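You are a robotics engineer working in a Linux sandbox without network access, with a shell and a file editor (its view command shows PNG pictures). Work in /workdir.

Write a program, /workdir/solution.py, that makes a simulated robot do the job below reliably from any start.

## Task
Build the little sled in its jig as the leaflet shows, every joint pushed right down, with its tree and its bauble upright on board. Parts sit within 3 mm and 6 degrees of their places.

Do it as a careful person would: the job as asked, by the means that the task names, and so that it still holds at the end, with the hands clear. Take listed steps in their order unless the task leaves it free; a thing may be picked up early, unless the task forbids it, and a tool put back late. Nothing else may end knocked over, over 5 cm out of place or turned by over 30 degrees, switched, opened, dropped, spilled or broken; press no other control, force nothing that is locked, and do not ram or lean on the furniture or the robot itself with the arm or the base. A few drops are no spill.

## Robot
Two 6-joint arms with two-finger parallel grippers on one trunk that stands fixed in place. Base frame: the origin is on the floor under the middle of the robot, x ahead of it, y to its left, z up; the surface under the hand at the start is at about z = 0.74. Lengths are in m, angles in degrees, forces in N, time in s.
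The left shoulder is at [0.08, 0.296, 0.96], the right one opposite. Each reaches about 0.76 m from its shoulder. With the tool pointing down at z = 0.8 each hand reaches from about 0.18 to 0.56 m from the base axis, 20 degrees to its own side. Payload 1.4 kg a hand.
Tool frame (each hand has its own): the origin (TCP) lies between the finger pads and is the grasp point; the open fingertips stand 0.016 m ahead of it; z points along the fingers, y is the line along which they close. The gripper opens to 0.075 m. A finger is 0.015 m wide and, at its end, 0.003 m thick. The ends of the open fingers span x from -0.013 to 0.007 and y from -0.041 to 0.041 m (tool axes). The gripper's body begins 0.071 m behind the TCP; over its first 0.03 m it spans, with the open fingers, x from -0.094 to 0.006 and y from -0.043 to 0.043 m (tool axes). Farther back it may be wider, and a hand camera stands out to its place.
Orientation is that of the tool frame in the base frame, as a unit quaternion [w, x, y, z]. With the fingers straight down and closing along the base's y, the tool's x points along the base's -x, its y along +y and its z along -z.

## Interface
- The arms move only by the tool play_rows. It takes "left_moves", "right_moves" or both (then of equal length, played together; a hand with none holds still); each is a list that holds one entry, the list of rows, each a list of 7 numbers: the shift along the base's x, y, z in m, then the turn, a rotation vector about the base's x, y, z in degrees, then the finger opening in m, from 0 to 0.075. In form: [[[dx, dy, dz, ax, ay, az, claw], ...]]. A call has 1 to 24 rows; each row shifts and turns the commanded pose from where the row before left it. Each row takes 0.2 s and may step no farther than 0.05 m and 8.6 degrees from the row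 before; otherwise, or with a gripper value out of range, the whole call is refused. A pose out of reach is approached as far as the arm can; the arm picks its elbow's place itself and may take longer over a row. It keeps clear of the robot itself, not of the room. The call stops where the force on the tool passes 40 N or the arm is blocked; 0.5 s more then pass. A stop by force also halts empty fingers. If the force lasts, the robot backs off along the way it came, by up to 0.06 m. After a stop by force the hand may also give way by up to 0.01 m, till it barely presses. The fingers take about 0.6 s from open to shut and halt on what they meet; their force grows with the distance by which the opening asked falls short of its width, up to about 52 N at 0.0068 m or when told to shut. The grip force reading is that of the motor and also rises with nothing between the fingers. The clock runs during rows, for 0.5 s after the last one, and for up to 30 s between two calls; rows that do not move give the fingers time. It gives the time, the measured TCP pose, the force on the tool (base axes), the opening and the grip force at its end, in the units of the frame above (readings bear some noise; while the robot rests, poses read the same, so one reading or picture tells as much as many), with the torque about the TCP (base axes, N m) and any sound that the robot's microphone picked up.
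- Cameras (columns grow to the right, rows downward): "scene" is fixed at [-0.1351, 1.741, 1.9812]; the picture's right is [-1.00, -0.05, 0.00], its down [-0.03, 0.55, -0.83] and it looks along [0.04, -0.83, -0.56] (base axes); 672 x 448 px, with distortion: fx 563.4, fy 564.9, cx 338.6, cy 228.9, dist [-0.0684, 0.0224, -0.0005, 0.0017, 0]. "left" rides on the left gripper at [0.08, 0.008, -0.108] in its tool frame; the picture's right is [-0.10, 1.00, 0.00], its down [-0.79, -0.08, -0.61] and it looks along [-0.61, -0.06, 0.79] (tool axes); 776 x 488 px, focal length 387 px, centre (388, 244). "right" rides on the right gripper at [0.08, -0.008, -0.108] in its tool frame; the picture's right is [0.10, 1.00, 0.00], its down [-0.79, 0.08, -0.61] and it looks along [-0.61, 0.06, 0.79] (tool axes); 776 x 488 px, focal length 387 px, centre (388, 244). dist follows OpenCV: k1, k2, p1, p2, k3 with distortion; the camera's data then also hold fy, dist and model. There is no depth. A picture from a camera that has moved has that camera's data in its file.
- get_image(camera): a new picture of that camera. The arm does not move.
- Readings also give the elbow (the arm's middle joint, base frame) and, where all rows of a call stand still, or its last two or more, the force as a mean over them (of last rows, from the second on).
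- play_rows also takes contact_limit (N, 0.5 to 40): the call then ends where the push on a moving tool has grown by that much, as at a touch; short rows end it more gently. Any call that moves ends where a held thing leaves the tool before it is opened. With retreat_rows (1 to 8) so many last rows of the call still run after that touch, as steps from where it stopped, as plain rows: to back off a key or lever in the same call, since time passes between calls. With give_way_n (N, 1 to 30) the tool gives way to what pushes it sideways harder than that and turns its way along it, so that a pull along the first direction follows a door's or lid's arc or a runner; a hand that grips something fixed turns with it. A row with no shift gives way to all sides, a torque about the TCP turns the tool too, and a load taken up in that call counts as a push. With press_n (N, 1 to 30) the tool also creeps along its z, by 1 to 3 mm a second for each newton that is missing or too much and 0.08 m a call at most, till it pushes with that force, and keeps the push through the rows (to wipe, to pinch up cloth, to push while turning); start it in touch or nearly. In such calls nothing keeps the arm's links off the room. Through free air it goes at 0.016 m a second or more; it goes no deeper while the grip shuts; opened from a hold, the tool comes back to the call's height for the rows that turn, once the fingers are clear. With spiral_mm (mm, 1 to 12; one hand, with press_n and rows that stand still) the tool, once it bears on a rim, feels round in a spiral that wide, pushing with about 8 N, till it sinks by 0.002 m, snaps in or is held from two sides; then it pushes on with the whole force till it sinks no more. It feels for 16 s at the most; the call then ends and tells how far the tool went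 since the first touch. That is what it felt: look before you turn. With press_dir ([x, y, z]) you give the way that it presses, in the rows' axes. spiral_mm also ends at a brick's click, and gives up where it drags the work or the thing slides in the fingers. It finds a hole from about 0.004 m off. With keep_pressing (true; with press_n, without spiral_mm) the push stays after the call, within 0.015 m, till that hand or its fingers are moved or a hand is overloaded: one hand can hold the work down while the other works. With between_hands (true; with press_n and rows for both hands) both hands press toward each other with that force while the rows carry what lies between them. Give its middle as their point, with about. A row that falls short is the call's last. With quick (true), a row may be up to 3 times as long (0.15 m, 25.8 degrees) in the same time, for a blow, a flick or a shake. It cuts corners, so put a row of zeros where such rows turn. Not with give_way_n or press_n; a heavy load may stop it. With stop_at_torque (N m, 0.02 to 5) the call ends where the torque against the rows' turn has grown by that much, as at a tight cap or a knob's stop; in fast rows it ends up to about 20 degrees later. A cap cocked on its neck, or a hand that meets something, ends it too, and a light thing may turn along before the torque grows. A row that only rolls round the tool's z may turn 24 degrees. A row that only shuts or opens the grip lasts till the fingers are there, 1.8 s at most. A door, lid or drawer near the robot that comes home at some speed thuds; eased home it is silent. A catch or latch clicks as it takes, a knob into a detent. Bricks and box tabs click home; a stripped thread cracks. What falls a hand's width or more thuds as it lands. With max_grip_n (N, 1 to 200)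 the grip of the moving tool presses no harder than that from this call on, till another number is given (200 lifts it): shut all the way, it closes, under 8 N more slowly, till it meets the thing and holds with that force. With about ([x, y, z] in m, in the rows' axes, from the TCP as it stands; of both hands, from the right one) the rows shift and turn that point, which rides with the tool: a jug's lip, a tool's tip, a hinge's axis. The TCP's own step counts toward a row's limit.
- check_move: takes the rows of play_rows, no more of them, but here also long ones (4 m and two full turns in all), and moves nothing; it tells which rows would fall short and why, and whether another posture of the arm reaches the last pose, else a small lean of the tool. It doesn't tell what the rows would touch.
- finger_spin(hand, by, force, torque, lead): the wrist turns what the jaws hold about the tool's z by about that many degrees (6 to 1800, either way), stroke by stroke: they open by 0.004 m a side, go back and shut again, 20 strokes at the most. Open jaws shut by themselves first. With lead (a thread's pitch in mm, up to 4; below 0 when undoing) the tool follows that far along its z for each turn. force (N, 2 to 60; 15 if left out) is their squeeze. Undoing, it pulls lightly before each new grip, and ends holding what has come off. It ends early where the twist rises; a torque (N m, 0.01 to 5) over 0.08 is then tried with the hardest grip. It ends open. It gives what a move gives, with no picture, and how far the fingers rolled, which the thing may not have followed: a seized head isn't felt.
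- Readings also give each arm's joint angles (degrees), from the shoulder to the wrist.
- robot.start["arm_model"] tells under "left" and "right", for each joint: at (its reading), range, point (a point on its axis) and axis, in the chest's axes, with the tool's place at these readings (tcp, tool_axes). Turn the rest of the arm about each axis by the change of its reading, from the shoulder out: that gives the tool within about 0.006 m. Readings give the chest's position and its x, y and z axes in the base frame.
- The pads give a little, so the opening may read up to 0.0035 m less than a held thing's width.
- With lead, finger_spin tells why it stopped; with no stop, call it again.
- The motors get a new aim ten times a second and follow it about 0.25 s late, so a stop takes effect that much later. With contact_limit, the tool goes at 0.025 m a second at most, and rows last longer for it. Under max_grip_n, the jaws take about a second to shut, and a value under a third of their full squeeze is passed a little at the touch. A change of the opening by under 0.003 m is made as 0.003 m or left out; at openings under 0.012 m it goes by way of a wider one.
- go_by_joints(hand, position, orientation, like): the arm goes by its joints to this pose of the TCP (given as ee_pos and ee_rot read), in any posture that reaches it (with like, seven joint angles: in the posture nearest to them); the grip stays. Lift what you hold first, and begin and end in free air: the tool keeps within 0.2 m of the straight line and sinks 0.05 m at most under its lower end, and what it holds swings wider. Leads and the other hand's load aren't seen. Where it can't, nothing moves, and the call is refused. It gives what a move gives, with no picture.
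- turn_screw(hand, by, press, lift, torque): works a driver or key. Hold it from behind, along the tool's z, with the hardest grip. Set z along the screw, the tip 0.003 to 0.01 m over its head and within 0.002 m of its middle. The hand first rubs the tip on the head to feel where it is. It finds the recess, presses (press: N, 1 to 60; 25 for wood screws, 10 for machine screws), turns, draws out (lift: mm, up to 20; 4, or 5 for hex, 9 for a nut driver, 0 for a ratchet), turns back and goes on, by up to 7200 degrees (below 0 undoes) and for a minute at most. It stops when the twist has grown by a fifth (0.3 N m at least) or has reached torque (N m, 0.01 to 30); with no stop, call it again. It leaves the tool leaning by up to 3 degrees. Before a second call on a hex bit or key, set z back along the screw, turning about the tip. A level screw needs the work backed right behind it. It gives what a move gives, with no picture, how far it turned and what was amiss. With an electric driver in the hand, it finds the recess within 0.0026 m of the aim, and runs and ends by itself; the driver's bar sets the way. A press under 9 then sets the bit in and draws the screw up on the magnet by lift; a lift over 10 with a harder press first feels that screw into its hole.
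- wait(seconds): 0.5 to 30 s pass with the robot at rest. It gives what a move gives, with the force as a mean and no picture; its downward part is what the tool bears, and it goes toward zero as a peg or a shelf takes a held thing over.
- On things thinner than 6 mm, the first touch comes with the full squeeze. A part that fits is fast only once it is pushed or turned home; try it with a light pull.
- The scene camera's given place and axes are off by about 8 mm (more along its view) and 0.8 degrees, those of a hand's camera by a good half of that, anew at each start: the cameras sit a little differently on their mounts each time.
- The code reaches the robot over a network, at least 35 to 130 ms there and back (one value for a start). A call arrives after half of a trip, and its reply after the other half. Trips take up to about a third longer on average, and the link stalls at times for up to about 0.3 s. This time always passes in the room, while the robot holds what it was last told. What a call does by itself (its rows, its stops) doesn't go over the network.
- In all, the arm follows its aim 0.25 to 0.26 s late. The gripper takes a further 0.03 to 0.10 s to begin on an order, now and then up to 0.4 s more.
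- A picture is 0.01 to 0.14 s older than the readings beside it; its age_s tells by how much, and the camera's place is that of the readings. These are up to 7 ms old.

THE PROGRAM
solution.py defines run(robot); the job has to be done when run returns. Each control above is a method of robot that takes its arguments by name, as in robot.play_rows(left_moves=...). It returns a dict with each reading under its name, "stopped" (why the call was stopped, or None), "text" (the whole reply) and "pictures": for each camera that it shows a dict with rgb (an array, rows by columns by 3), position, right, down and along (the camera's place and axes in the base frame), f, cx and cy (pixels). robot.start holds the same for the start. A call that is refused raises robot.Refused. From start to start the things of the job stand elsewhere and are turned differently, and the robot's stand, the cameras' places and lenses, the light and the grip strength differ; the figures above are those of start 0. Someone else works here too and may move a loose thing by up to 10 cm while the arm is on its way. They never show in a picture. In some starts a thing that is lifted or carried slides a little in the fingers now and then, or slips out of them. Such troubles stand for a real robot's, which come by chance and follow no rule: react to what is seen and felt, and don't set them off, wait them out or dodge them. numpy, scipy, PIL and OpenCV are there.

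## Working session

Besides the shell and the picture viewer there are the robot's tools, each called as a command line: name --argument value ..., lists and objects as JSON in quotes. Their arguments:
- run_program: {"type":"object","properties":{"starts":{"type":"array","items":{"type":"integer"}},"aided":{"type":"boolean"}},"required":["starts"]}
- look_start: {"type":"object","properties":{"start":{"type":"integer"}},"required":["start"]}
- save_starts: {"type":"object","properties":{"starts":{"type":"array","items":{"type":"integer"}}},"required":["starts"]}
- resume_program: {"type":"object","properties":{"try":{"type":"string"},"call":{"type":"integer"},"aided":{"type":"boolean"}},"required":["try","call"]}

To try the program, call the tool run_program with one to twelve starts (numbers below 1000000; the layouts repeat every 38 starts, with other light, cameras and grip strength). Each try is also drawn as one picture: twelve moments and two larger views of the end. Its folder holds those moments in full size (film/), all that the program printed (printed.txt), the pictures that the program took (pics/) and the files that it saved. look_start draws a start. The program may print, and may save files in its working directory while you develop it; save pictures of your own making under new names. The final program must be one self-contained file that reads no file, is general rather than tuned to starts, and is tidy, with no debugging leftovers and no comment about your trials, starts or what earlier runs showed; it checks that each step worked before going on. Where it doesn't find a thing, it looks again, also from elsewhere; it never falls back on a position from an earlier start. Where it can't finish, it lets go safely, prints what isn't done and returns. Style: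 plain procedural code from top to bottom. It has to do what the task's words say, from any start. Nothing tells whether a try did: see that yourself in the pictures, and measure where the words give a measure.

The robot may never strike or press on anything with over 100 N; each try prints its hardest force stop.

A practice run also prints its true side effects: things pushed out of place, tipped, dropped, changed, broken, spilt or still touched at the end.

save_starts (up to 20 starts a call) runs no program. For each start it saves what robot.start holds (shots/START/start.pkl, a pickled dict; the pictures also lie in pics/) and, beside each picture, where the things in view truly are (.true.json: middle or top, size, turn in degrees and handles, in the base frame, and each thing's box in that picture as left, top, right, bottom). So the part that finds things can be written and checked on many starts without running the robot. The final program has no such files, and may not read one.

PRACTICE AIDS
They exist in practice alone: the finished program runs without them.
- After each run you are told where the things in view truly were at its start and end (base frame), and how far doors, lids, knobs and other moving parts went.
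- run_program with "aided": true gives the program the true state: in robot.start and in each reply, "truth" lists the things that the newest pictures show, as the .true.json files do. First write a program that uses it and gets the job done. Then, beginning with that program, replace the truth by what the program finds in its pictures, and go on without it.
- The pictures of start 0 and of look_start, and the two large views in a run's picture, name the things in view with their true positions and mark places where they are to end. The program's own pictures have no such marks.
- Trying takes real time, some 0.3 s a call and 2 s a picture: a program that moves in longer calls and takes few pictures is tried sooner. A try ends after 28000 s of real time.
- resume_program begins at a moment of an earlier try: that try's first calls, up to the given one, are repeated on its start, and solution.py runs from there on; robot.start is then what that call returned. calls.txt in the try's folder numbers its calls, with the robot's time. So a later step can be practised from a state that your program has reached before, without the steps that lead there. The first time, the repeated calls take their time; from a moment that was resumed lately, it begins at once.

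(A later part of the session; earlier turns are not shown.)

```bash
cd /workdir; cat src/p3_arms.py; cat src/p4_routes.py
```

```text
# ---------------------------------------------------------------- the arms
# Joints: turn, shoulder, elbow, wrist pitch, wrist side, roll. An arm's readings miss the true grip
# by a "bias" that a Kalman filter learns from the pictures: a shift of the shoulder, a twist of the
# tool, joint offsets, sag under gravity and a passing error in each joint.

SHOULDERS = {"left": np.array([0.06, 0.3, 0.96]), "right": np.array([0.06, -0.3, 0.96])}
LINKS = np.array([(0, 0, 0), (0.02, 0, 0), (0, 0, 0.264), (0.245, 0, 0.06), (0.074, 0, 0), (0, 0, 0)])
JOINT_AXES = np.eye(3)[[2, 1, 1, 1, 2, 0]]
JOINT_SIGNS = {"left": (-1, 1, 1, 1, 1, -1), "right": (1, 1, 1, 1, -1, 1)}
TOOL = pose((0.1663, 0, -0.044), turn(y=90))
LIMITS = np.array([(-140, 140), (-88, 118), (-62, 85), (-88, 88), (-88, 88), (-118, 118)])
STIFFNESS, FLEX, SLACK = np.array([80, 80, 80, 10, 10, 10]), 0.075, np.array([0.15, 0.35, 0.25, 0.2, 0.2, 0.25])
SHIFT, TWIST, OFFSET, SAG, PASSING = slice(0, 3), slice(3, 9), slice(9, 15), slice(15, 21), slice(21, 27)
BIAS_SD = np.r_[[0.008] * 3, [0.005] * 3, [2.0] * 3, 1.5, [1.0] * 5, [0.3] * 6, [0.15] * 3, [0.3] * 3]


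def joint_frames(hand, q):
    frames = [pose(SHOULDERS[hand])]
    for link, R in zip(LINKS, Rotation.from_rotvec(JOINT_AXES * q[:, None], degrees=True).as_matrix()):
        frames.append(frames[-1] @ pose(link, R))
    return np.array(frames[1:] + [frames[-1] @ TOOL])


def joints_for(hand, T):
    """Joint angles for tool poses in the base frame, and how many degrees the tightest joint has left."""
    W = T @ inv(TOOL)
    x, y, z = np.moveaxis(W[..., :3, 3] - SHOULDERS[hand], -1, 0)
    yaw = np.arctan2(y, x)
    c, s = np.cos(yaw)[..., None], np.sin(yaw)[..., None]
    ahead, aside = c * W[..., 0, :3] + s * W[..., 1, :3], c * W[..., 1, :3] - s * W[..., 0, :3]
    pitch = np.arctan2(-W[..., 2, 0], ahead[..., 0])
    out, up = np.hypot(x, y) - LINKS[1, 0] - LINKS[4, 0] * np.cos(pitch), z + LINKS[4, 0] * np.sin(pitch)
    upper, fore = norm(LINKS[2:4])
    bend = np.arccos(((out ** 2 + up ** 2 - upper ** 2 - fore ** 2) / (2 * upper * fore)).clip(-1, 1))
    shoulder = np.arctan2(out, up) - np.arctan2(fore * np.sin(bend), upper + fore * np.cos(bend))
    elbow = bend - np.arctan2(LINKS[3, 0], LINKS[3, 2])
    q = np.degrees(np.stack([yaw, shoulder, elbow, pitch - shoulder - elbow, np.arcsin(aside[..., 0].clip(-1, 1)),
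                             np.arctan2(-aside[..., 2], aside[..., 1])], -1))
    return q, np.minimum(q - LIMITS[:, 0], LIMITS[:, 1] - q).min(-1)


def joint_errors(hand, q, bias):
    frames = joint_frames(hand, q)
    masses = ((2, 1.0, frames[2, :3, 3]), (3, 0.8, frames[3, :3, 3]), (6, 0.8, apply(frames[5], (0.06, 0, 0))))
    load = [sum(mass * np.cross(p - frames[i, :3, 3], -9.8 * UP) @ frames[i, :3, :3] @ JOINT_AXES[i]
                for last, mass, p in masses if i < last) for i in range(6)]
    return bias[OFFSET] + bias[SAG] * load + bias[PASSING]


def true_pose(hand, q, bias):
    T = joint_frames(hand, q + joint_errors(hand, q, bias))[-1]
    return STATE["base"] @ shifted(T, bias[SHIFT]) @ twist(bias[TWIST])


def rough_joints(hand, T):
    """Joints and their margin for world poses of the grip, with the joint errors of the present posture."""
    arm = ARMS[hand]
    q, margin = joints_for(hand, pose(-arm["bias"][SHIFT]) @ inv(STATE["base"]) @ T @ inv(twist(arm["bias"][TWIST])))
    q = q - joint_errors(hand, arm["joints"], arm["bias"])
    return q, np.minimum(margin, np.minimum(q - LIMITS[:, 0], LIMITS[:, 1] - q).min(-1))


def posture_for(hand, T):
    """What the joints read when the grip is at the world pose T."""
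    arm, q = ARMS[hand], rough_joints(hand, T)[0]
    return q + joint_errors(hand, arm["joints"], arm["bias"]) - joint_errors(hand, q, arm["bias"])


def reading_for(hand, T):
    return joint_frames(hand, posture_for(hand, T))[-1]


def bias_rows(hand, q):
    bias = ARMS[hand]["bias"]
    back = inv(true_pose(hand, q, bias))
    return np.array([twist_of(back @ true_pose(hand, q, bias + step)) / step.max() for step in np.diag(BIAS_SD) / 20]).T


def learn(view):
    """Takes the fitted pose of a view's hand into its arm's bias."""
    hand, arm = view["hand"], ARMS[view["hand"]]
    J = bias_rows(hand, view["joints"])
    prior = J @ arm["covariance"] @ J.T
    gain = arm["covariance"] @ J.T @ inv(prior)
    for _ in range(2):
        arm["bias"] = arm["bias"] + gain @ twist_of(inv(true_pose(hand, view["joints"], arm["bias"])) @ view["T"])
    arm["covariance"] = arm["covariance"] - gain @ (prior - view["covariance"]) @ gain.T
    arm["T"] = true_pose(hand, arm["joints"], arm["bias"])


def forget(hand, q_before, q):
    """The passing errors fade as the arm moves."""
    arm, kept = ARMS[hand], np.ones(len(BIAS_SD))
    kept[PASSING] = np.exp(-(norm(q - q_before) + 0.3) / 20)
    arm["bias"] = arm["bias"] * kept
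    arm["covariance"] = arm["covariance"] * np.outer(kept, kept) + np.diag((1 - kept ** 2) * BIAS_SD ** 2)


def read_pose(hand, reply):
    q = (np.delete(reply[hand + "_joint angles"], 2) - (0, 0, 90, 0, 90, 0)) * JOINT_SIGNS[hand]
    return pose(reply[hand + "_ee_pos"], joint_frames(hand, q)[-1, :3, :3])


def take_readings(reply):
    """A loaded joint bends beyond its motor, by a share of what that motor lags behind its command."""
    for hand, arm in ARMS.items():
        read = read_pose(hand, reply)
        q = (1 + FLEX) * joints_for(hand, read)[0] - FLEX * joints_for(hand, arm["aim"])[0]
        forget(hand, arm.get("joints", q), q)
        arm.update(read=read, joints=q, T=true_pose(hand, q, arm["bias"]), width=reply[hand + "_width"],
                   squeeze=reply[hand + "_finger_force"],
                   force=STATE["base"][:3, :3] @ reply.get(hand + "_mean force", reply[hand + "_contact_force"]))


def set_up(robot):
    SHAPES.update(make_shapes())
    STATE.update(robot=robot, base=pose(-TABLE * UP), built={})
    for hand in HANDS:
        ARMS[hand] = {"bias": np.zeros(len(BIAS_SD)), "covariance": np.diag(BIAS_SD ** 2), "claw": OPEN,
                      "aim": read_pose(hand, robot.start), "holds": None, "adrift": False}
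    take_readings(robot.start)
    for hand, arm in ARMS.items():
        picture = robot.start["pictures"][hand]
        axes = Rotation.from_matrix(np.array([picture[key] for key in ("right", "down", "along")]).T).as_matrix()
        arm["camera"] = inv(arm["read"]) @ pose(picture["position"], axes)


def expect(view):
    """Puts a view where its arm's readings and bias say that it was taken."""
    arm, J = ARMS[view["hand"]], bias_rows(view["hand"], view["joints"])
    view["T"] = true_pose(view["hand"], view["joints"], arm["bias"])
    view["prior"] = view["covariance"] = J @ arm["covariance"] @ J.T
    return view


def look(hand):
    return expect(make_view(hand, STATE["robot"].get_image(camera=hand)["pictures"][hand]))


# ---------------------------------------------------------------- moving

TABLE, OPEN = 0.74, 0.075


def play(hand, aims, claw=None, rest=0, stride=0.045, swing=8.0, **options):
    """Takes the commanded pose (base frame) through the aims. Returns why it fell short, if it did."""
    arm, rows, last = ARMS[hand], [], ARMS[hand]["aim"]
    arm["claw"] = arm["claw"] if claw is None else float(np.clip(claw, 0, OPEN))
    for aim in aims:
        step, last = gap(last, aim), aim
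        count = int(max(norm(step[:3]) / stride, norm(step[3:]) / swing)) + 1
        rows += [[*step / count, arm["claw"]]] * count
    rows = np.array(rows + [[0] * 6 + [arm["claw"]]] * rest)
    for some in np.split(rows, range(24, len(rows), 24)):
        reply = STATE["robot"].play_rows(**{hand + "_moves": [some.tolist()]}, **options)
        short = re.search(r"out of reach.*row (\d+):.*short by ([\d.]+) m", reply["text"])
        if short:
            some, arm["adrift"] = some[:int(short[1])], True
            some[-1] *= max(1 - float(short[2]) / max(norm(some[-1, :3]), 1e-6), 0)
        for row in some:
            arm["aim"] = pose(arm["aim"][:3, 3] + row[:3], turn(*row[3:6]) @ arm["aim"][:3, :3])
        if reply["stopped"]:
            arm["aim"], arm["adrift"] = read_pose(hand, reply), True
        take_readings(reply)
        if reply["stopped"] or short:
            return reply["stopped"] or "out of reach"
    return None


def glide(hand, T, **options):
    return play(hand, [reading_for(hand, T)], **options)


def resync(hand):
    """In free air the command leads each joint by no more than its friction."""
    arm = ARMS[hand]
    q = joints_for(hand, arm["read"])[0]
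    arm.update(aim=joint_frames(hand, q + (joints_for(hand, arm["aim"])[0] - q).clip(-SLACK, SLACK))[-1], adrift=False)


def swing_through(hand, postures):
    """Moves the joints evenly from posture to posture, pausing at each."""
    start, aims = joints_for(hand, ARMS[hand]["aim"])[0], []
    for end in postures:
        steps = np.linspace(start, end, int(abs(end - start).max() / 5) + 2)
        aims += [joint_frames(hand, q)[-1] for q in (*steps[1:], end)]
        start = end
    stopped = play(hand, aims)
    if not stopped:
        resync(hand)
    return stopped


def nudge(hand, T):
    """Moves the command by what the grip still lacks of T, without letting it run far ahead of a hand that is
    held up. The shoulder moves in jerks, so it is left alone where the other joints can make up for it."""
    arm = ARMS[hand]
    frames, miss = joint_frames(hand, arm["joints"]), posture_for(hand, T) - arm["joints"]
    axes = np.einsum("ijk,ik->ij", frames[:6, :3, :3], JOINT_AXES)
    J = (np.c_[np.radians(np.cross(axes, frames[6, :3, 3] - frames[:6, :3, 3])), axes] / spread(0.3, 0.5, 0.8)).T
    step = np.linalg.lstsq(J * (1, 0, 1, 1, 1, 1), J @ miss, rcond=None)[0]
    step = miss if norm(J @ (step - miss)) > 1.2 else 0.85 * step
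    lead = joints_for(hand, arm["aim"])[0] - arm["joints"]
    lead *= min(0.014 / max(norm(gap(frames[-1], arm["aim"])[:3]), 1e-6), 1)
    return play(hand, [joint_frames(hand, arm["joints"] + lead + step)[-1]], rest=1, stride=0.015)


def wander(hand, T):
    """By how much the grip's height strays from move to move at T: the straighter the arm, the more."""
    return MM / np.sin(np.radians(np.clip(rough_joints(hand, T)[0][2] + 76, 18, 90)))


def miss_of(hand, T):
    """How far the grip is from T; its height and its turn count less."""
    return norm(gap(ARMS[hand]["T"], T) * (1, 1, 0.6 * MM / wander(hand, T), 0.5 * MM, 0.5 * MM, 0.5 * MM))


def settle(hand, T, within=0.8 * MM, floor=-np.inf):
    """Glides to T and works off what the joints' friction leaves, more easily content with each try.
    It gives up once the grip has dipped under the floor's height."""
    for i in range(7):
        if miss_of(hand, T) < within * (1 + 0.2 * i) or i and ARMS[hand]["T"][2, 3] < floor:
            break
        chance = 2 * (wander(hand, T) - MM)
        stopped = nudge(hand, shifted(T, 0.6 * UP * np.clip(ARMS[hand]["T"][2, 3] - T[2, 3], -chance, chance)))
        if stopped:
            return stopped
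    return None


def loaded_aim(hand, T, force, point):
    """The command under which the arm, held at T, bears on a point with a force (both in the world frame)."""
    bias, q = ARMS[hand]["bias"], posture_for(hand, T)
    frames = STATE["base"] @ pose(bias[SHIFT]) @ joint_frames(hand, q + joint_errors(hand, q, bias))[:6]
    torque = (np.cross(point - frames[:, :3, 3], force) * np.einsum("ijk,ik->ij", frames[:, :3, :3], JOINT_AXES)).sum(1)
    return joint_frames(hand, q + np.degrees(torque / STIFFNESS) * (1 + FLEX))[-1]


def relax(hand):
    """Takes the load off an arm that bears on something."""
    arm = ARMS[hand]
    play(hand, [arm["read"]], stride=0.012, rest=3)
    for _ in range(4):
        if arm["adrift"] and norm(arm["force"]) > 6:
            eased = loaded_aim(hand, arm["T"], 0.7 * arm["force"], arm["T"][:3, 3])
            play(hand, [eased @ inv(arm["read"]) @ arm["aim"]], stride=0.012, rest=3)

# ---------------------------------------------------------------- keeping clear

TRUNK = np.array([[(-0.3, -0.42, 0), (0.172, 0.42, 0.858)], [(-0.3, -0.08, 0), (0, 0.08, 2)]])
ARM_GAP, PATH_GAP = 0.065, 0.025


def moved_balls(T, balls):
    """Balls (centre, radius) carried by one pose or by a stack of poses."""
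    centres = balls[:, :3] @ np.swapaxes(T[..., :3, :3], -1, -2) + T[..., None, :3, 3]
    return np.concatenate([centres, np.broadcast_to(balls[:, 3:], (*centres.shape[:-1], 1))], -1)


def shape_balls(shape, T):
    balls = np.c_[shape["point"][::5], np.full(len(shape["point"][::5]), MM)]
    return moved_balls(T, np.r_[balls, [[0, 0, 0, shape["ball"]]]] if "ball" in shape else balls)


def hand_balls(hand):
    """The gripper with what it holds, in the grip's frame."""
    arm = ARMS[hand]
    balls, held = gripper_balls(max(arm["width"], arm["claw"])), THINGS.get(arm["holds"])
    return np.r_[balls, shape_balls(held["shape"], held["in_hand"])] if held else balls


def link_balls(hand, q):
    """The shoulder's foot and the upper arm (9 balls), then the forearm."""
    frames = joint_frames(hand, q)
    shoulder, elbow, wrist = frames[1:4, :3, 3]
    centres = np.r_[np.linspace(shoulder - (0.01, 0, 0.1), shoulder, 3), np.linspace(shoulder, elbow, 6),
                    np.linspace(apply(frames[2], (0, 0, 0.06)), wrist, 6)]
    return moved_balls(STATE["base"], np.c_[centres, np.full(15, 0.045)])


def arm_balls(hand, q=None):
    q = ARMS[hand]["joints"] if q is None else q
    return np.r_[link_balls(hand, q), moved_balls(true_pose(hand, q, ARMS[hand]["bias"]), hand_balls(hand))]


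def ball_gap(first, second):
    return (cdist(first[:, :3], second[:, :3]) - first[:, 3:] - second[:, 3]).min()


def clearance(balls, names=None, table=True):
    """Least distance of each set of balls from the table, the trunk and the things that stand about."""
    P = balls[..., :3].reshape(-1, 3)
    in_base = apply(inv(STATE["base"]), P)
    distance = np.min([P[:, 2] + (not table), *[norm(in_base - in_base.clip(*box)) for box in TRUNK]], 0)
    for name in THINGS if names is None else names:
        if not THINGS[name]["hand"]:
            distance = np.minimum(distance, distance_to(THINGS[name]["shape"], THINGS[name]["T"], P, 0.075))
    return (distance.reshape(balls.shape[:-1]) - balls[..., 3]).min(-1)


def path_is_clear(hand, postures, others, caution):
    """Whether an even swing through the postures keeps off the room, the arm itself and the given balls.
    Where it passes close to something, it is looked at in finer steps."""
    knots = np.r_[0, np.cumsum(abs(np.diff(postures, axis=0)).max(1) + 1e-6)]
    samples, carried, bias = np.r_[np.arange(0, knots[-1], 2.5), knots], hand_balls(hand), ARMS[hand]["bias"]
    for _ in range(2):
        samples = np.unique(samples)
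        steps = np.array([np.interp(samples, knots, angles) for angles in np.transpose(postures)]).T
        links = np.array([link_balls(hand, q) for q in steps])
        hands = moved_balls(np.array([true_pose(hand, q, bias) for q in steps]), carried)
        room = clearance(np.concatenate([links[:, 9:], hands], 1))
        way = np.r_[0, np.cumsum(norm(np.diff(hands[:, 0, :3], axis=0)))]
        need = np.minimum(room[0] + 0.15 * way, room[-1] + 0.15 * (way[-1] - way)).clip(0, PATH_GAP) * caution - 2 * MM
        if (room < np.minimum(need, room[0] - 2 * MM + 0.05 * way)).any():
            return False
        close = np.minimum(room[:-1], room[1:]) < 0.018
        samples = np.r_[samples, np.linspace(samples[:-1], samples[1:], 7)[1:-1, close].ravel()]
    for limit, gaps in ((0.005, [ball_gap(a[:9], b[::3]) for a, b in zip(links, hands)]),
                        (ARM_GAP, [ball_gap(np.r_[a, b[::3]], others) for a, b in zip(links, hands)])):
        if min(gaps) < min(limit, gaps[0] - MM, max(gaps[-1] - MM, limit - 0.01)):
            return False
    return True


def raised(hand, T, lift):
    """The posture for T lifted by so much. Where that is out of reach, the hand falls short or the wrist gives way."""
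    q = posture_for(hand, shifted(T, UP * lift))
    q += max(LIMITS[2, 0] + 5 - q[2], 0) * np.array([0, -0.49, 1, -0.51, 0, 0])
    return q.clip(LIMITS[:, 0] + 2, LIMITS[:, 1] - 2)


def route(hand, T, others):
    """Postures that take the hand to T without touching anything, or None."""
    arm, dice = ARMS[hand], np.random.default_rng(0)
    start, end = arm["joints"], posture_for(hand, T)
    if ball_gap(arm_balls(hand, end), others) < ARM_GAP - 0.012:
        return None
    ways = [[]]
    for height in (0.12, 0.17, 0.22, 0.28):
        ways.append([raised(hand, pose_, height - pose_[2, 3]) for pose_ in (arm["T"], T) if pose_[2, 3] < height])
    for _ in range(25):
        way = ways[dice.integers(2, 5)]
        via = (start + end) / 2 + dice.normal(0, 12, 6) + (0, -25, 10, 0, 0, 0)
        ways.append(way[:1] + [via.clip(LIMITS[:, 0] + 5, LIMITS[:, 1] - 5)] + way[1:])
    for caution, some in ((1, ways[:5]), (0.7, ways), (0.35, ways[:12])):
        for way in some:
            if path_is_clear(hand, [start, *way, end], others, caution):
                return [*way, end]
    return None


def parking_pose(hand):
    side = 1 if hand == "left" else -1
    return STATE["base"] @ pose((0.3, 0.42 * side, 1.0), turn(z=25 * side) @ turn(y=-10) @ DOWNWARD)


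def draw_back(hand):
    """Moves a hand that has come too near the other arm straight away from it, if there is room."""
    mine, others = arm_balls(hand), arm_balls(other_than(hand))
    nearness = np.exp(-(cdist(mine[:, :3], others[:, :3]) - mine[:, 3:] - others[:, 3]) / 0.015)
    way = unit(nearness.sum(1) @ mine[:, :3] - nearness.sum(0) @ others[:, :3])
    T = shifted(ARMS[hand]["T"], 0.04 * unit(np.r_[way[:2], max(way[2], 0)]))
    if clearance(moved_balls(T, hand_balls(hand))) > 0.005:
        glide(hand, T)


def travel(hand, T, may_park=True):
    """Brings the hand to T through free air; the other hand makes room if need be."""
    arm, other = ARMS[hand], other_than(hand)
    for _ in range(3):
        if arm["adrift"]:
            resync(hand)
        way = route(hand, T, arm_balls(other))
        stopped = swing_through(hand, way) if way else "no way"
        if not stopped or arm["holds"] and not holding(hand):
            return not stopped
        if way or not may_park: note("travel", hand, stopped)
        if arm["adrift"]:
            resync(hand)
            draw_back(hand)
        if may_park:
            may_park = False
            travel(other, parking_pose(other), False)
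        elif not way:
            break
    return False


# ---------------------------------------------------------------- places to look from

DOWNWARD = np.diag([-1.0, 1, -1])


def viewpoint(hand, target, bearing, dip, distance):
    """The grip's pose from which its camera has the target in the free half of its picture."""
    sight = turn(z=bearing) @ turn(y=dip)[:, 0]
    R = turn(z=bearing) @ turn(y=dip - 71.4) @ DOWNWARD
    return pose(target - sight * distance - R @ ARMS[hand]["camera"][:3, 3], R)


def viewpoints(hand, target, bearing, dip, others):
    """Clear poses that show the target, nearest first to the wanted bearing and dip."""
    wishes = [(abs(turned) / 25 + abs(tilted) / 12 + abs(away - 0.33) / 0.06, bearing + turned, dip + tilted, away)
              for turned in range(-90, 91, 15) for tilted in (0, 10, 20, 30) for away in (0.28, 0.33, 0.39, 0.46)]
    poses = np.array([viewpoint(hand, target, *wish[1:]) for wish in sorted(wishes)])
    postures, margins = rough_joints(hand, poses)
    for T, q in zip(poses[margins > 4], postures[margins > 4]):
        balls = arm_balls(hand, q)
        if clearance(balls[9:]) > PATH_GAP and ball_gap(balls, others) > ARM_GAP + 0.01 \
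                and ball_gap(balls[:9], balls[15:]) > 0.01:
            yield T
```

```bash
cd /workdir; cat src/p5_grasps.py; cat dev/load.py; cat /tmp/a4.py; cat exp/e33.py; cat dev/cache.py
```

```text
# ---------------------------------------------------------------- choosing grasps
# A pinch is a point of a part, the axis along which the fingers close on it, the width there and a cost.

X, Y = np.eye(3)[:2]
PINCHES = {
    "runner": [((POST, 0, 34), Y, 8, 0), ((-POST, 0, 34), Y, 8, 2), ((-POST, 0, 43), X, 26, 3),
               ((BACK_POST - 18.5, 0, 43), X, 62.2, 4)],
    "bearer": [((0, 0, 15), X, 8, 0), ((0, 0, 27), Y, 8, 2)],
    "wide slat": [((0, 0, 3), Y, 32, 0)],
    "narrow slat": [((0, 0, 3), Y, 20, 0)],
    "backrest": [((0, 0, 64), X, 8, 0), ((0, 35, 55), X, 8, 2), ((0, -35, 55), X, 8, 2)],
    "tow bar": [((0, 0, 0), turn(y=a) @ X, 13.2, 0) for a in (0, -15, 15)],
    "tree": [((0, 0, 28), Y, 28, 0)],
    "bauble": [((0, 0, 0), Y, 45, 0)],
}
# These hold well enough to carry a part, but not to push it home.
WEAK_PINCHES = {
    "bearer": [((0, y, 15), X, 8, 2) for y in (-24, 24)] + [((0, y, 11), UP, 22, 2) for y in (-21, 21)]
    + [((x, y, 30), Y, 8, 3 + abs(y) / 20) for x in (-3, 3) for y in (-PEG, 0, PEG)],
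    "wide slat": [((x, 0, 3), Y, 32, 2) for x in (-30, 30)],
    "narrow slat": [((x, 0, 3), Y, 20, 2) for x in (-30, 30)],
    "tow bar": [((0, y, 0), turn(y=a) @ X, 13.2, 1 + abs(y) / 24)
                for y in (-24, 0, 24) for a in (0, -18, 18, -33, 33, 45)]
    + [((0, y, 8), Y, 12, 4) for y in (-52, 52)] + [((0, y, 0), X, 15.8, 3) for y in (-52, 52)],
}
# How far (mm) the fingertips may reach beyond a pinch, and at what cost.
BITES = ((10, 0), (6, 0.4), (2, 1.2), (0, 3))
FLIP = turn(z=180)
SPINS = [turn(z=a) for a in range(0, 360, 10)]
SYMMETRIES = {
    "runner": [turn()], "backrest": [turn()], "bearer": [turn(), FLIP], "tree": SPINS, "bauble": SPINS,
    "wide slat": [turn(), turn(x=180)], "narrow slat": [turn(), FLIP, turn(x=180), turn(y=180)],
    "tow bar": [turn(y=a) @ R for a in (0, 90, 180, 270) for R in (turn(), FLIP)],
}
# How a part can rest on the table: the height of its origin, its turn and the cost of leaving it so.
RESTS = {
    "runner": [(4, turn(x=90), 0), (4, turn(x=-90), 0), (0, turn(), 3)],
    "bearer": [(0, turn(), 0), (4, turn(y=90), 1), (4, turn(y=-90), 1)],
    "wide slat": [(0, turn(), 0)], "narrow slat": [(0, turn(), 0)], "tow bar": [(7.9, turn(), 0)],
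    "backrest": [(4, turn(y=90), 0), (4, turn(y=-90), 0), (0, turn(), 4)],
    "tree": [(18.1, turn(y=101.5), 0), (0, turn(), 12)],
    "bauble": [(BALL, turn(), 12)],
}
CLAW_ROOM, HOVER, MOVE_COST = 0.012, 0.045, 8


def batches(poses):
    return np.array_split(poses, len(poses) // 600 + 1)


def fits_around(kind, grasps, width):
    """At which of the grasps only the fingers' pads touch the part."""
    balls = moved_balls(grasps, gripper_balls(width + 2 * MM))
    distance = distance_to(SHAPES[kind], np.eye(4), balls[..., :3].reshape(-1, 3), 0.04)
    return (distance.reshape(balls.shape[:2]) > balls[..., 3]).all(1)


def grasps_of(kind):
    """All grasps of a kind of part: the grip's poses in the part's frame, the widths, the costs, and which are weak."""
    if "grasps" not in SHAPES[kind]:
        poses, facts = [], []
        for weak, pinches in enumerate((PINCHES[kind], WEAK_PINCHES.get(kind, ()))):
            choices = product(pinches, range(0, 360, 5), (1, -1), BITES)
            for (point, axis, width, cost), angle, side, (beyond, shallow) in choices:
                ahead = turn(*axis * angle) @ np.cross(axis, X if axis[1] else Y)
                R = np.c_[np.cross(side * axis, ahead), side * axis, ahead]
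                poses.append(pose(np.array(point) * MM + ahead * (beyond - 16) * MM, R))
                facts.append((width * MM, cost + shallow, weak))
        poses, facts, fits = np.array(poses), np.array(facts), np.zeros(len(poses), bool)
        for width in set(facts[:, 0]):
            k = facts[:, 0] == width
            fits[k] = np.concatenate([fits_around(kind, some, width) for some in batches(poses[k])])
        SHAPES[kind]["grasps"] = poses[fits], *facts[fits].T
    return SHAPES[kind]["grasps"]


def twins(kind, T):
    """The poses in which a part looks just as it does at T."""
    middle = pose(UP * 3 * MM * ("slat" in kind))
    if SYMMETRIES[kind] is SPINS and abs(T[2, 2]) < 0.97:
        T = T @ pose(R=turn(z=heading(T[2, :2])))
    return np.array([T @ middle @ pose(R=R) @ inv(middle) for R in SYMMETRIES[kind]])


def nearest_twin(kind, T, other):
    poses = twins(kind, T)
    return poses[np.argmax(np.einsum("nij,ij->n", poses[:, :3, :3], other[:3, :3]))]


def way_out(G):
    """The direction in which open fingers leave a grasp: upward, square to their closing axis."""
    return unit(UP - G[..., :3, 1] * G[..., 2:3, 1])


def finger_room(grips, width, obstacles):
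    """How much room fingers, opened for a width, have at each of the grips and on their way out of it.
    Where they close along a slope, the lower one may scoop along the table."""
    balls = moved_balls(grips, gripper_balls(width))
    room, out = (balls[..., 2] - balls[..., 3]).min(-1) + MM, np.c_[way_out(grips), np.zeros(len(grips))]
    balls = moved_balls(grips, gripper_balls(min(width + CLAW_ROOM, OPEN)))
    for lift in (0, 0.012, 0.028) if obstacles else ():
        left = room > MM
        room[left] = np.minimum(room[left], clearance(balls[left] + out[left, None] * lift, obstacles, False))
    return room


def posture_costs(hand, grips):
    """The cost of working at each of the grips: it grows near the joints' limits and with the arm's stretch."""
    q, margin = rough_joints(hand, grips)
    margin = np.minimum(margin, rough_joints(hand, grips + pose(UP * 0.025) - pose())[1])
    return np.where(margin > 2.5, 8 / margin.clip(1) + ((-36 - q[:, 2]).clip(0) / 10) ** 2, np.inf)


def grasp_costs(kind, choices, obstacles):
    """For each hand and grasp of a part at any of the choices (pose, cost): the cost, infinite where it
    won't do, and the part's pose."""
    grasps, widths = grasps_of(kind)[:2]
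    places = np.concatenate([twins(kind, T) for T, _ in choices])
    G = places[:, None] @ grasps
    slope = np.degrees(np.arcsin(abs(G[..., 2, 1]).clip(0, 1)))
    lean = np.degrees(np.arccos((-G[..., 2, 2]).clip(-1, 1)))
    costs = np.full((2, *lean.shape), np.inf)
    k = (slope < (50 if kind == "tow bar" else 20)) & (lean < 85)
    for h, hand in enumerate(HANDS):
        costs[h][k] = posture_costs(hand, G[k]) + (lean[k] / 32) ** 2 + (slope[k] / 15) ** 2
    for width in set(widths):
        k = np.isfinite(costs).any(0) & (widths == width)
        room = np.concatenate([finger_room(some, width, obstacles) for some in batches(G[k])])
        costs[:, k] += np.where(room > MM, 2 * MM / room.clip(MM), np.inf)
    costs += np.repeat([cost for _, cost in choices], len(SYMMETRIES[kind]))[:, None]
    return costs.min(1).ravel(), places[costs.argmin(1).ravel()]


def tipped(name):
    """A part's pose and, for a standing plate, those to which leaning fingers may tip it as they shut, with costs."""
    kind, T = THINGS[name]["kind"], THINGS[name]["T"]
    standing = kind in ("bearer", "backrest") and T[2, 2] >= 0.95 and T[2, 3] <= 0.01
    most = 0 if not standing else 10 if T[2, 3] > 2 * MM else 15
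    return [(T @ pose(R=turn(y=a)), 0.35 * abs(a)) for a in range(-most, most + 1, 5)]


def resting_places(name):
    """Poses in which the part could be left to take a new grasp, with costs: on free stretches of the table,
    and for the bauble, which would roll there, in its rack."""
    kind, others = THINGS[name]["kind"], [n for n in THINGS if n != name]
    spots = free_spots(others, norm(np.subtract(*bounds_of(SHAPES[kind]))) / 2 + 0.025)
    rests = [(pose((*spot[:2], height * MM), turn(z=yaw) @ R) @ pose(-middle_of(kind) * (R.T @ UP == 0)), cost)
             for spot in spots for height, R, cost in RESTS[kind]
             for yaw in range(0, 360, 360 if kind == "bauble" else 20)]
    outlines = np.array([apply(T, SHAPES[kind]["point"][::12]) * (1, 1, 0) for T, _ in rests])
    rooms = table_room(outlines.reshape(-1, 3), others).reshape(len(rests), -1).min(1) if rests else ()
    rests = [(T, cost + 0.02 / room) for (T, cost), room in zip(rests, rooms) if room > 0.015]
    if kind == "bauble" and "ornament rack" in THINGS:
        rests += [(pose(seats_of(kind)[0, :3, 3], turn(z=yaw) @ turn(y=tilt)), 0)
                  for tilt in (0, 20, 40, 60, 80) for yaw in range(0, 360, 20 if tilt else 360)]
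    return rests


def middle_of(kind):
    return np.mean(bounds_of(SHAPES[kind]), 0)


def grasp_cost(name, without=None):
    """The cost of the easiest grasp of a part as it lies."""
    kind, others = THINGS[name]["kind"], [n for n in THINGS if n not in (name, without)]
    return (grasp_costs(kind, tipped(name), others)[0] + np.tile(grasps_of(kind)[2], 2)).min()


def cheapest_way(start, table, stay, end, base):
    """The cheapest way over one or two rests, from the costs of each grasp at the start, at each rest and at the end.
    Returns its cost and the numbers of its rests."""
    onward = (table + end).min(1) + stay
    last = np.argsort(onward)[:30]
    links = [(table + (table[r] + base)).min(1) + onward[r] + stay for r in last]
    totals = (table + (start + base)).min(1) + np.array([onward, *links])
    i, first = np.unravel_index(totals.argmin(), totals.shape)
    return totals[i, first], [first, last[i - 1]] if i else [first]


def plan_move(name, goals, dislike, final=None):
    """The next move toward one of the goals (pose, cost): hand, grasp, the part's pose before and after, and
    whether that is the goal. Unless final says which, the part is first set down elsewhere if that serves better."""
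    kind, others = THINGS[name]["kind"], [n for n in THINGS if n != name]
    grasps, widths, base, weak = grasps_of(kind)
    base = np.tile(base, 2) + dislike
    (start, start_place), (end, end_place) = (grasp_costs(kind, choices, others) for choices in (tipped(name), goals))
    end += base + 30 * np.tile(weak, 2)
    best = int(np.argmin(start + end))
    total, place, direct = np.inf if final is False else (start + end)[best], end_place[best], True
    rests = resting_places(name) if total > start.min() + end.min() + MOVE_COST + 2 and not final else []
    table, checked = np.array([grasp_costs(kind, [(T, 0)], ())[0] for T, _ in rests]), {}
    for _ in range(40 if rests else 0):
        cost, way = cheapest_way(start, table, np.array([cost for _, cost in rests]) + MOVE_COST, end, base)
        if cost < total and way[0] in checked and way[-1] in checked:
            best = int(np.argmin(start + base + table[way[0]]))
            total, place, direct = cost, checked[way[0]][best], False
        if cost >= total:
            break
        for r in set(way) - set(checked):
            table[r], checked[r] = grasp_costs(kind, [(rests[r][0], 0)], others)
    if not np.isfinite(total):
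        return None
    g, origin = best % len(grasps), nearest_twin(kind, THINGS[name]["T"], start_place[best])
    return {"hand": HANDS[best // len(grasps)], "grasp": grasps[g], "width": widths[g], "from": origin,
            "lean": inv(origin) @ start_place[best], "to": place, "final": direct, "cost": total}
import glob,pickle,sys,time
for f in sorted(glob.glob('/workdir/src/p*.py')): exec(compile(open(f).read(),f,'exec'))
exec(compile(open('/workdir/dev/aid.py').read(),'aid','exec'))
SHAPES.update(make_shapes())
def load(run):
    d=run_dir(run)
    return pickle.load(open(d+'/log.pkl','rb'))
def restore(L,i):
    "state at the i-th picture"
    k=[j for j,e in enumerate(L) if e['call']=='view'][i]; s=L[k-2]
    ARMS.clear(); ARMS.update({h:dict(a) for h,a in s['arms'].items()}); STATE['base']=s['base']; THINGS.clear()
    for n,t in s['things'].items(): THINGS[n]={**t,'shape':SHAPES[t['kind']]}
    STATE.update(s.get('state',{})); v=dict(L[k]['view']); v.update({'rgb':cv2.imdecode(L[k]['jpg'],1)} if 'jpg' in L[k] else {}); v.update(softened(v['rgb'])); mask_fingers(v); return v

def restore_snap(L,n=None):
    "state at the last snapshot before call n"
    if n: L=L[:[i for i,e in enumerate(L) if e.get('n')==n+1][0]]
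    s=[e for e in L if e['call']=='snap'][-1]
    ARMS.clear(); ARMS.update({h:dict(a) for h,a in s['arms'].items()}); STATE['base']=s['base']; THINGS.clear()
    for k,t in s['things'].items(): THINGS[k]={**t,'shape':SHAPES[t['kind']]}
    STATE.update(s.get('state',{}))
exec(open('/workdir/dev/load.py').read())
L=load((77,1019)); restore_snap(L,36)
print(mm(twist_of(THINGS['leaflet']['T'])))
views=old_views((77,1019))
ims=[cv2.resize(np.ascontiguousarray(cv2.dilate(np.ascontiguousarray(overlay(v,names=['leaflet','jig'])),np.ones((2,2)))),None,fx=.66,fy=.66,interpolation=cv2.INTER_AREA) for v in [views[1]]+views[8:13]]
cv2.imwrite('/tmp/v.jpg',np.vstack([np.hstack(ims[i:i+3]) for i in (0,3)]))
def go(robot):
    resume_any(robot, [(74,1078,543),(71,1040,509),(71,1002,560),(54,150,513),(53,126,569)])
    name='backrest'; place=dict(STEPS)[name]; a=5*round(np.degrees(np.arcsin(place_of(name)[0,2]))/5)
    move={'hand':THINGS[name]['hand'],'final':True,'to':place@at(z=10)@pose(R=turn(y=a))@at(z=-10)}
    note('slant',a)
    note('put',put(name,move,lambda: drift_of(name,place)@move['to'])); STATE['built'][name]=place; note('mend',mend(False))
    note('FIN')
exec(open('/workdir/dev/t10.py').read().split("if __name__")[0])
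import os
def cached(s):
    f=f'/tmp/cal{s}.pkl'; THINGS.clear()
    if not os.path.exists(f):
        V=survey_views(s)
        for h in HANDS: fit_camera_mount(h,[v for v in V if v['hand']==h][::2])
        S=[(v,grip_by_jig(expect(v))) for v in V]; S=[x for x in S if x[1] is not None]
        calibrate(S); learn_from(V,['jig'])
        for v in V: v.pop('colours'); v.pop('edges')
        pickle.dump((V,dict(ARMS),STATE['base']),open(f,'wb'))
    V,A,STATE['base']=pickle.load(open(f,'rb')); ARMS.update(A); add_thing('jig','jig',at(),FIXED)
    for v in V: study(v)
    return V
def report(s):
    pairs=[]; miss=[]; B=STATE['base']
    TP=truth_poses(layout(s)); C=lambda t:np.array(KIND[t['name']][1])*MM
    for it in range(3):
        pairs=[]
        for k,T,t in TP:
            c=apply(B,t['centre']); e=[apply(x['T'],C(t)) for x in THINGS.values() if x['kind']==k]
            pairs.append((k,c,min(e,key=lambda p:norm(p-c)) if e else None))
        ok=[(c,p) for k,c,p in pairs if p is not None and norm(p-c)<(.06,.02,.008)[it] and k not in('tree','bauble')]
        a,b=np.array(ok).transpose(1,0,2); ma,mb=a.mean(0),b.mean(0)
        w=np.degrees(np.arctan2(np.cross(a-ma,b-mb)[:,2].sum(),((a-ma)*(b-mb))[:,:2].sum())); R=turn(z=w); B=pose((mb-R@ma)*(1,1,0),R)@B
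    np.save(f'/workdir/dev/jig{s}.npy',inv(B))
    return 'base err %s jig %s'%(mm(gap(inv(B),inv(STATE['base'])))[[0,1,5]].round(1),mm(twist_of(inv(B)))[[0,1,5]].round()),['%s %s'%(k,None if p is None else ((p-c)*1000).round().astype(int).tolist()) for k,c,p in pairs if p is None or norm(p-c)>.003]
if __name__=='__main__':
    for s in map(int,sys.argv[1:]): cached(s)
```

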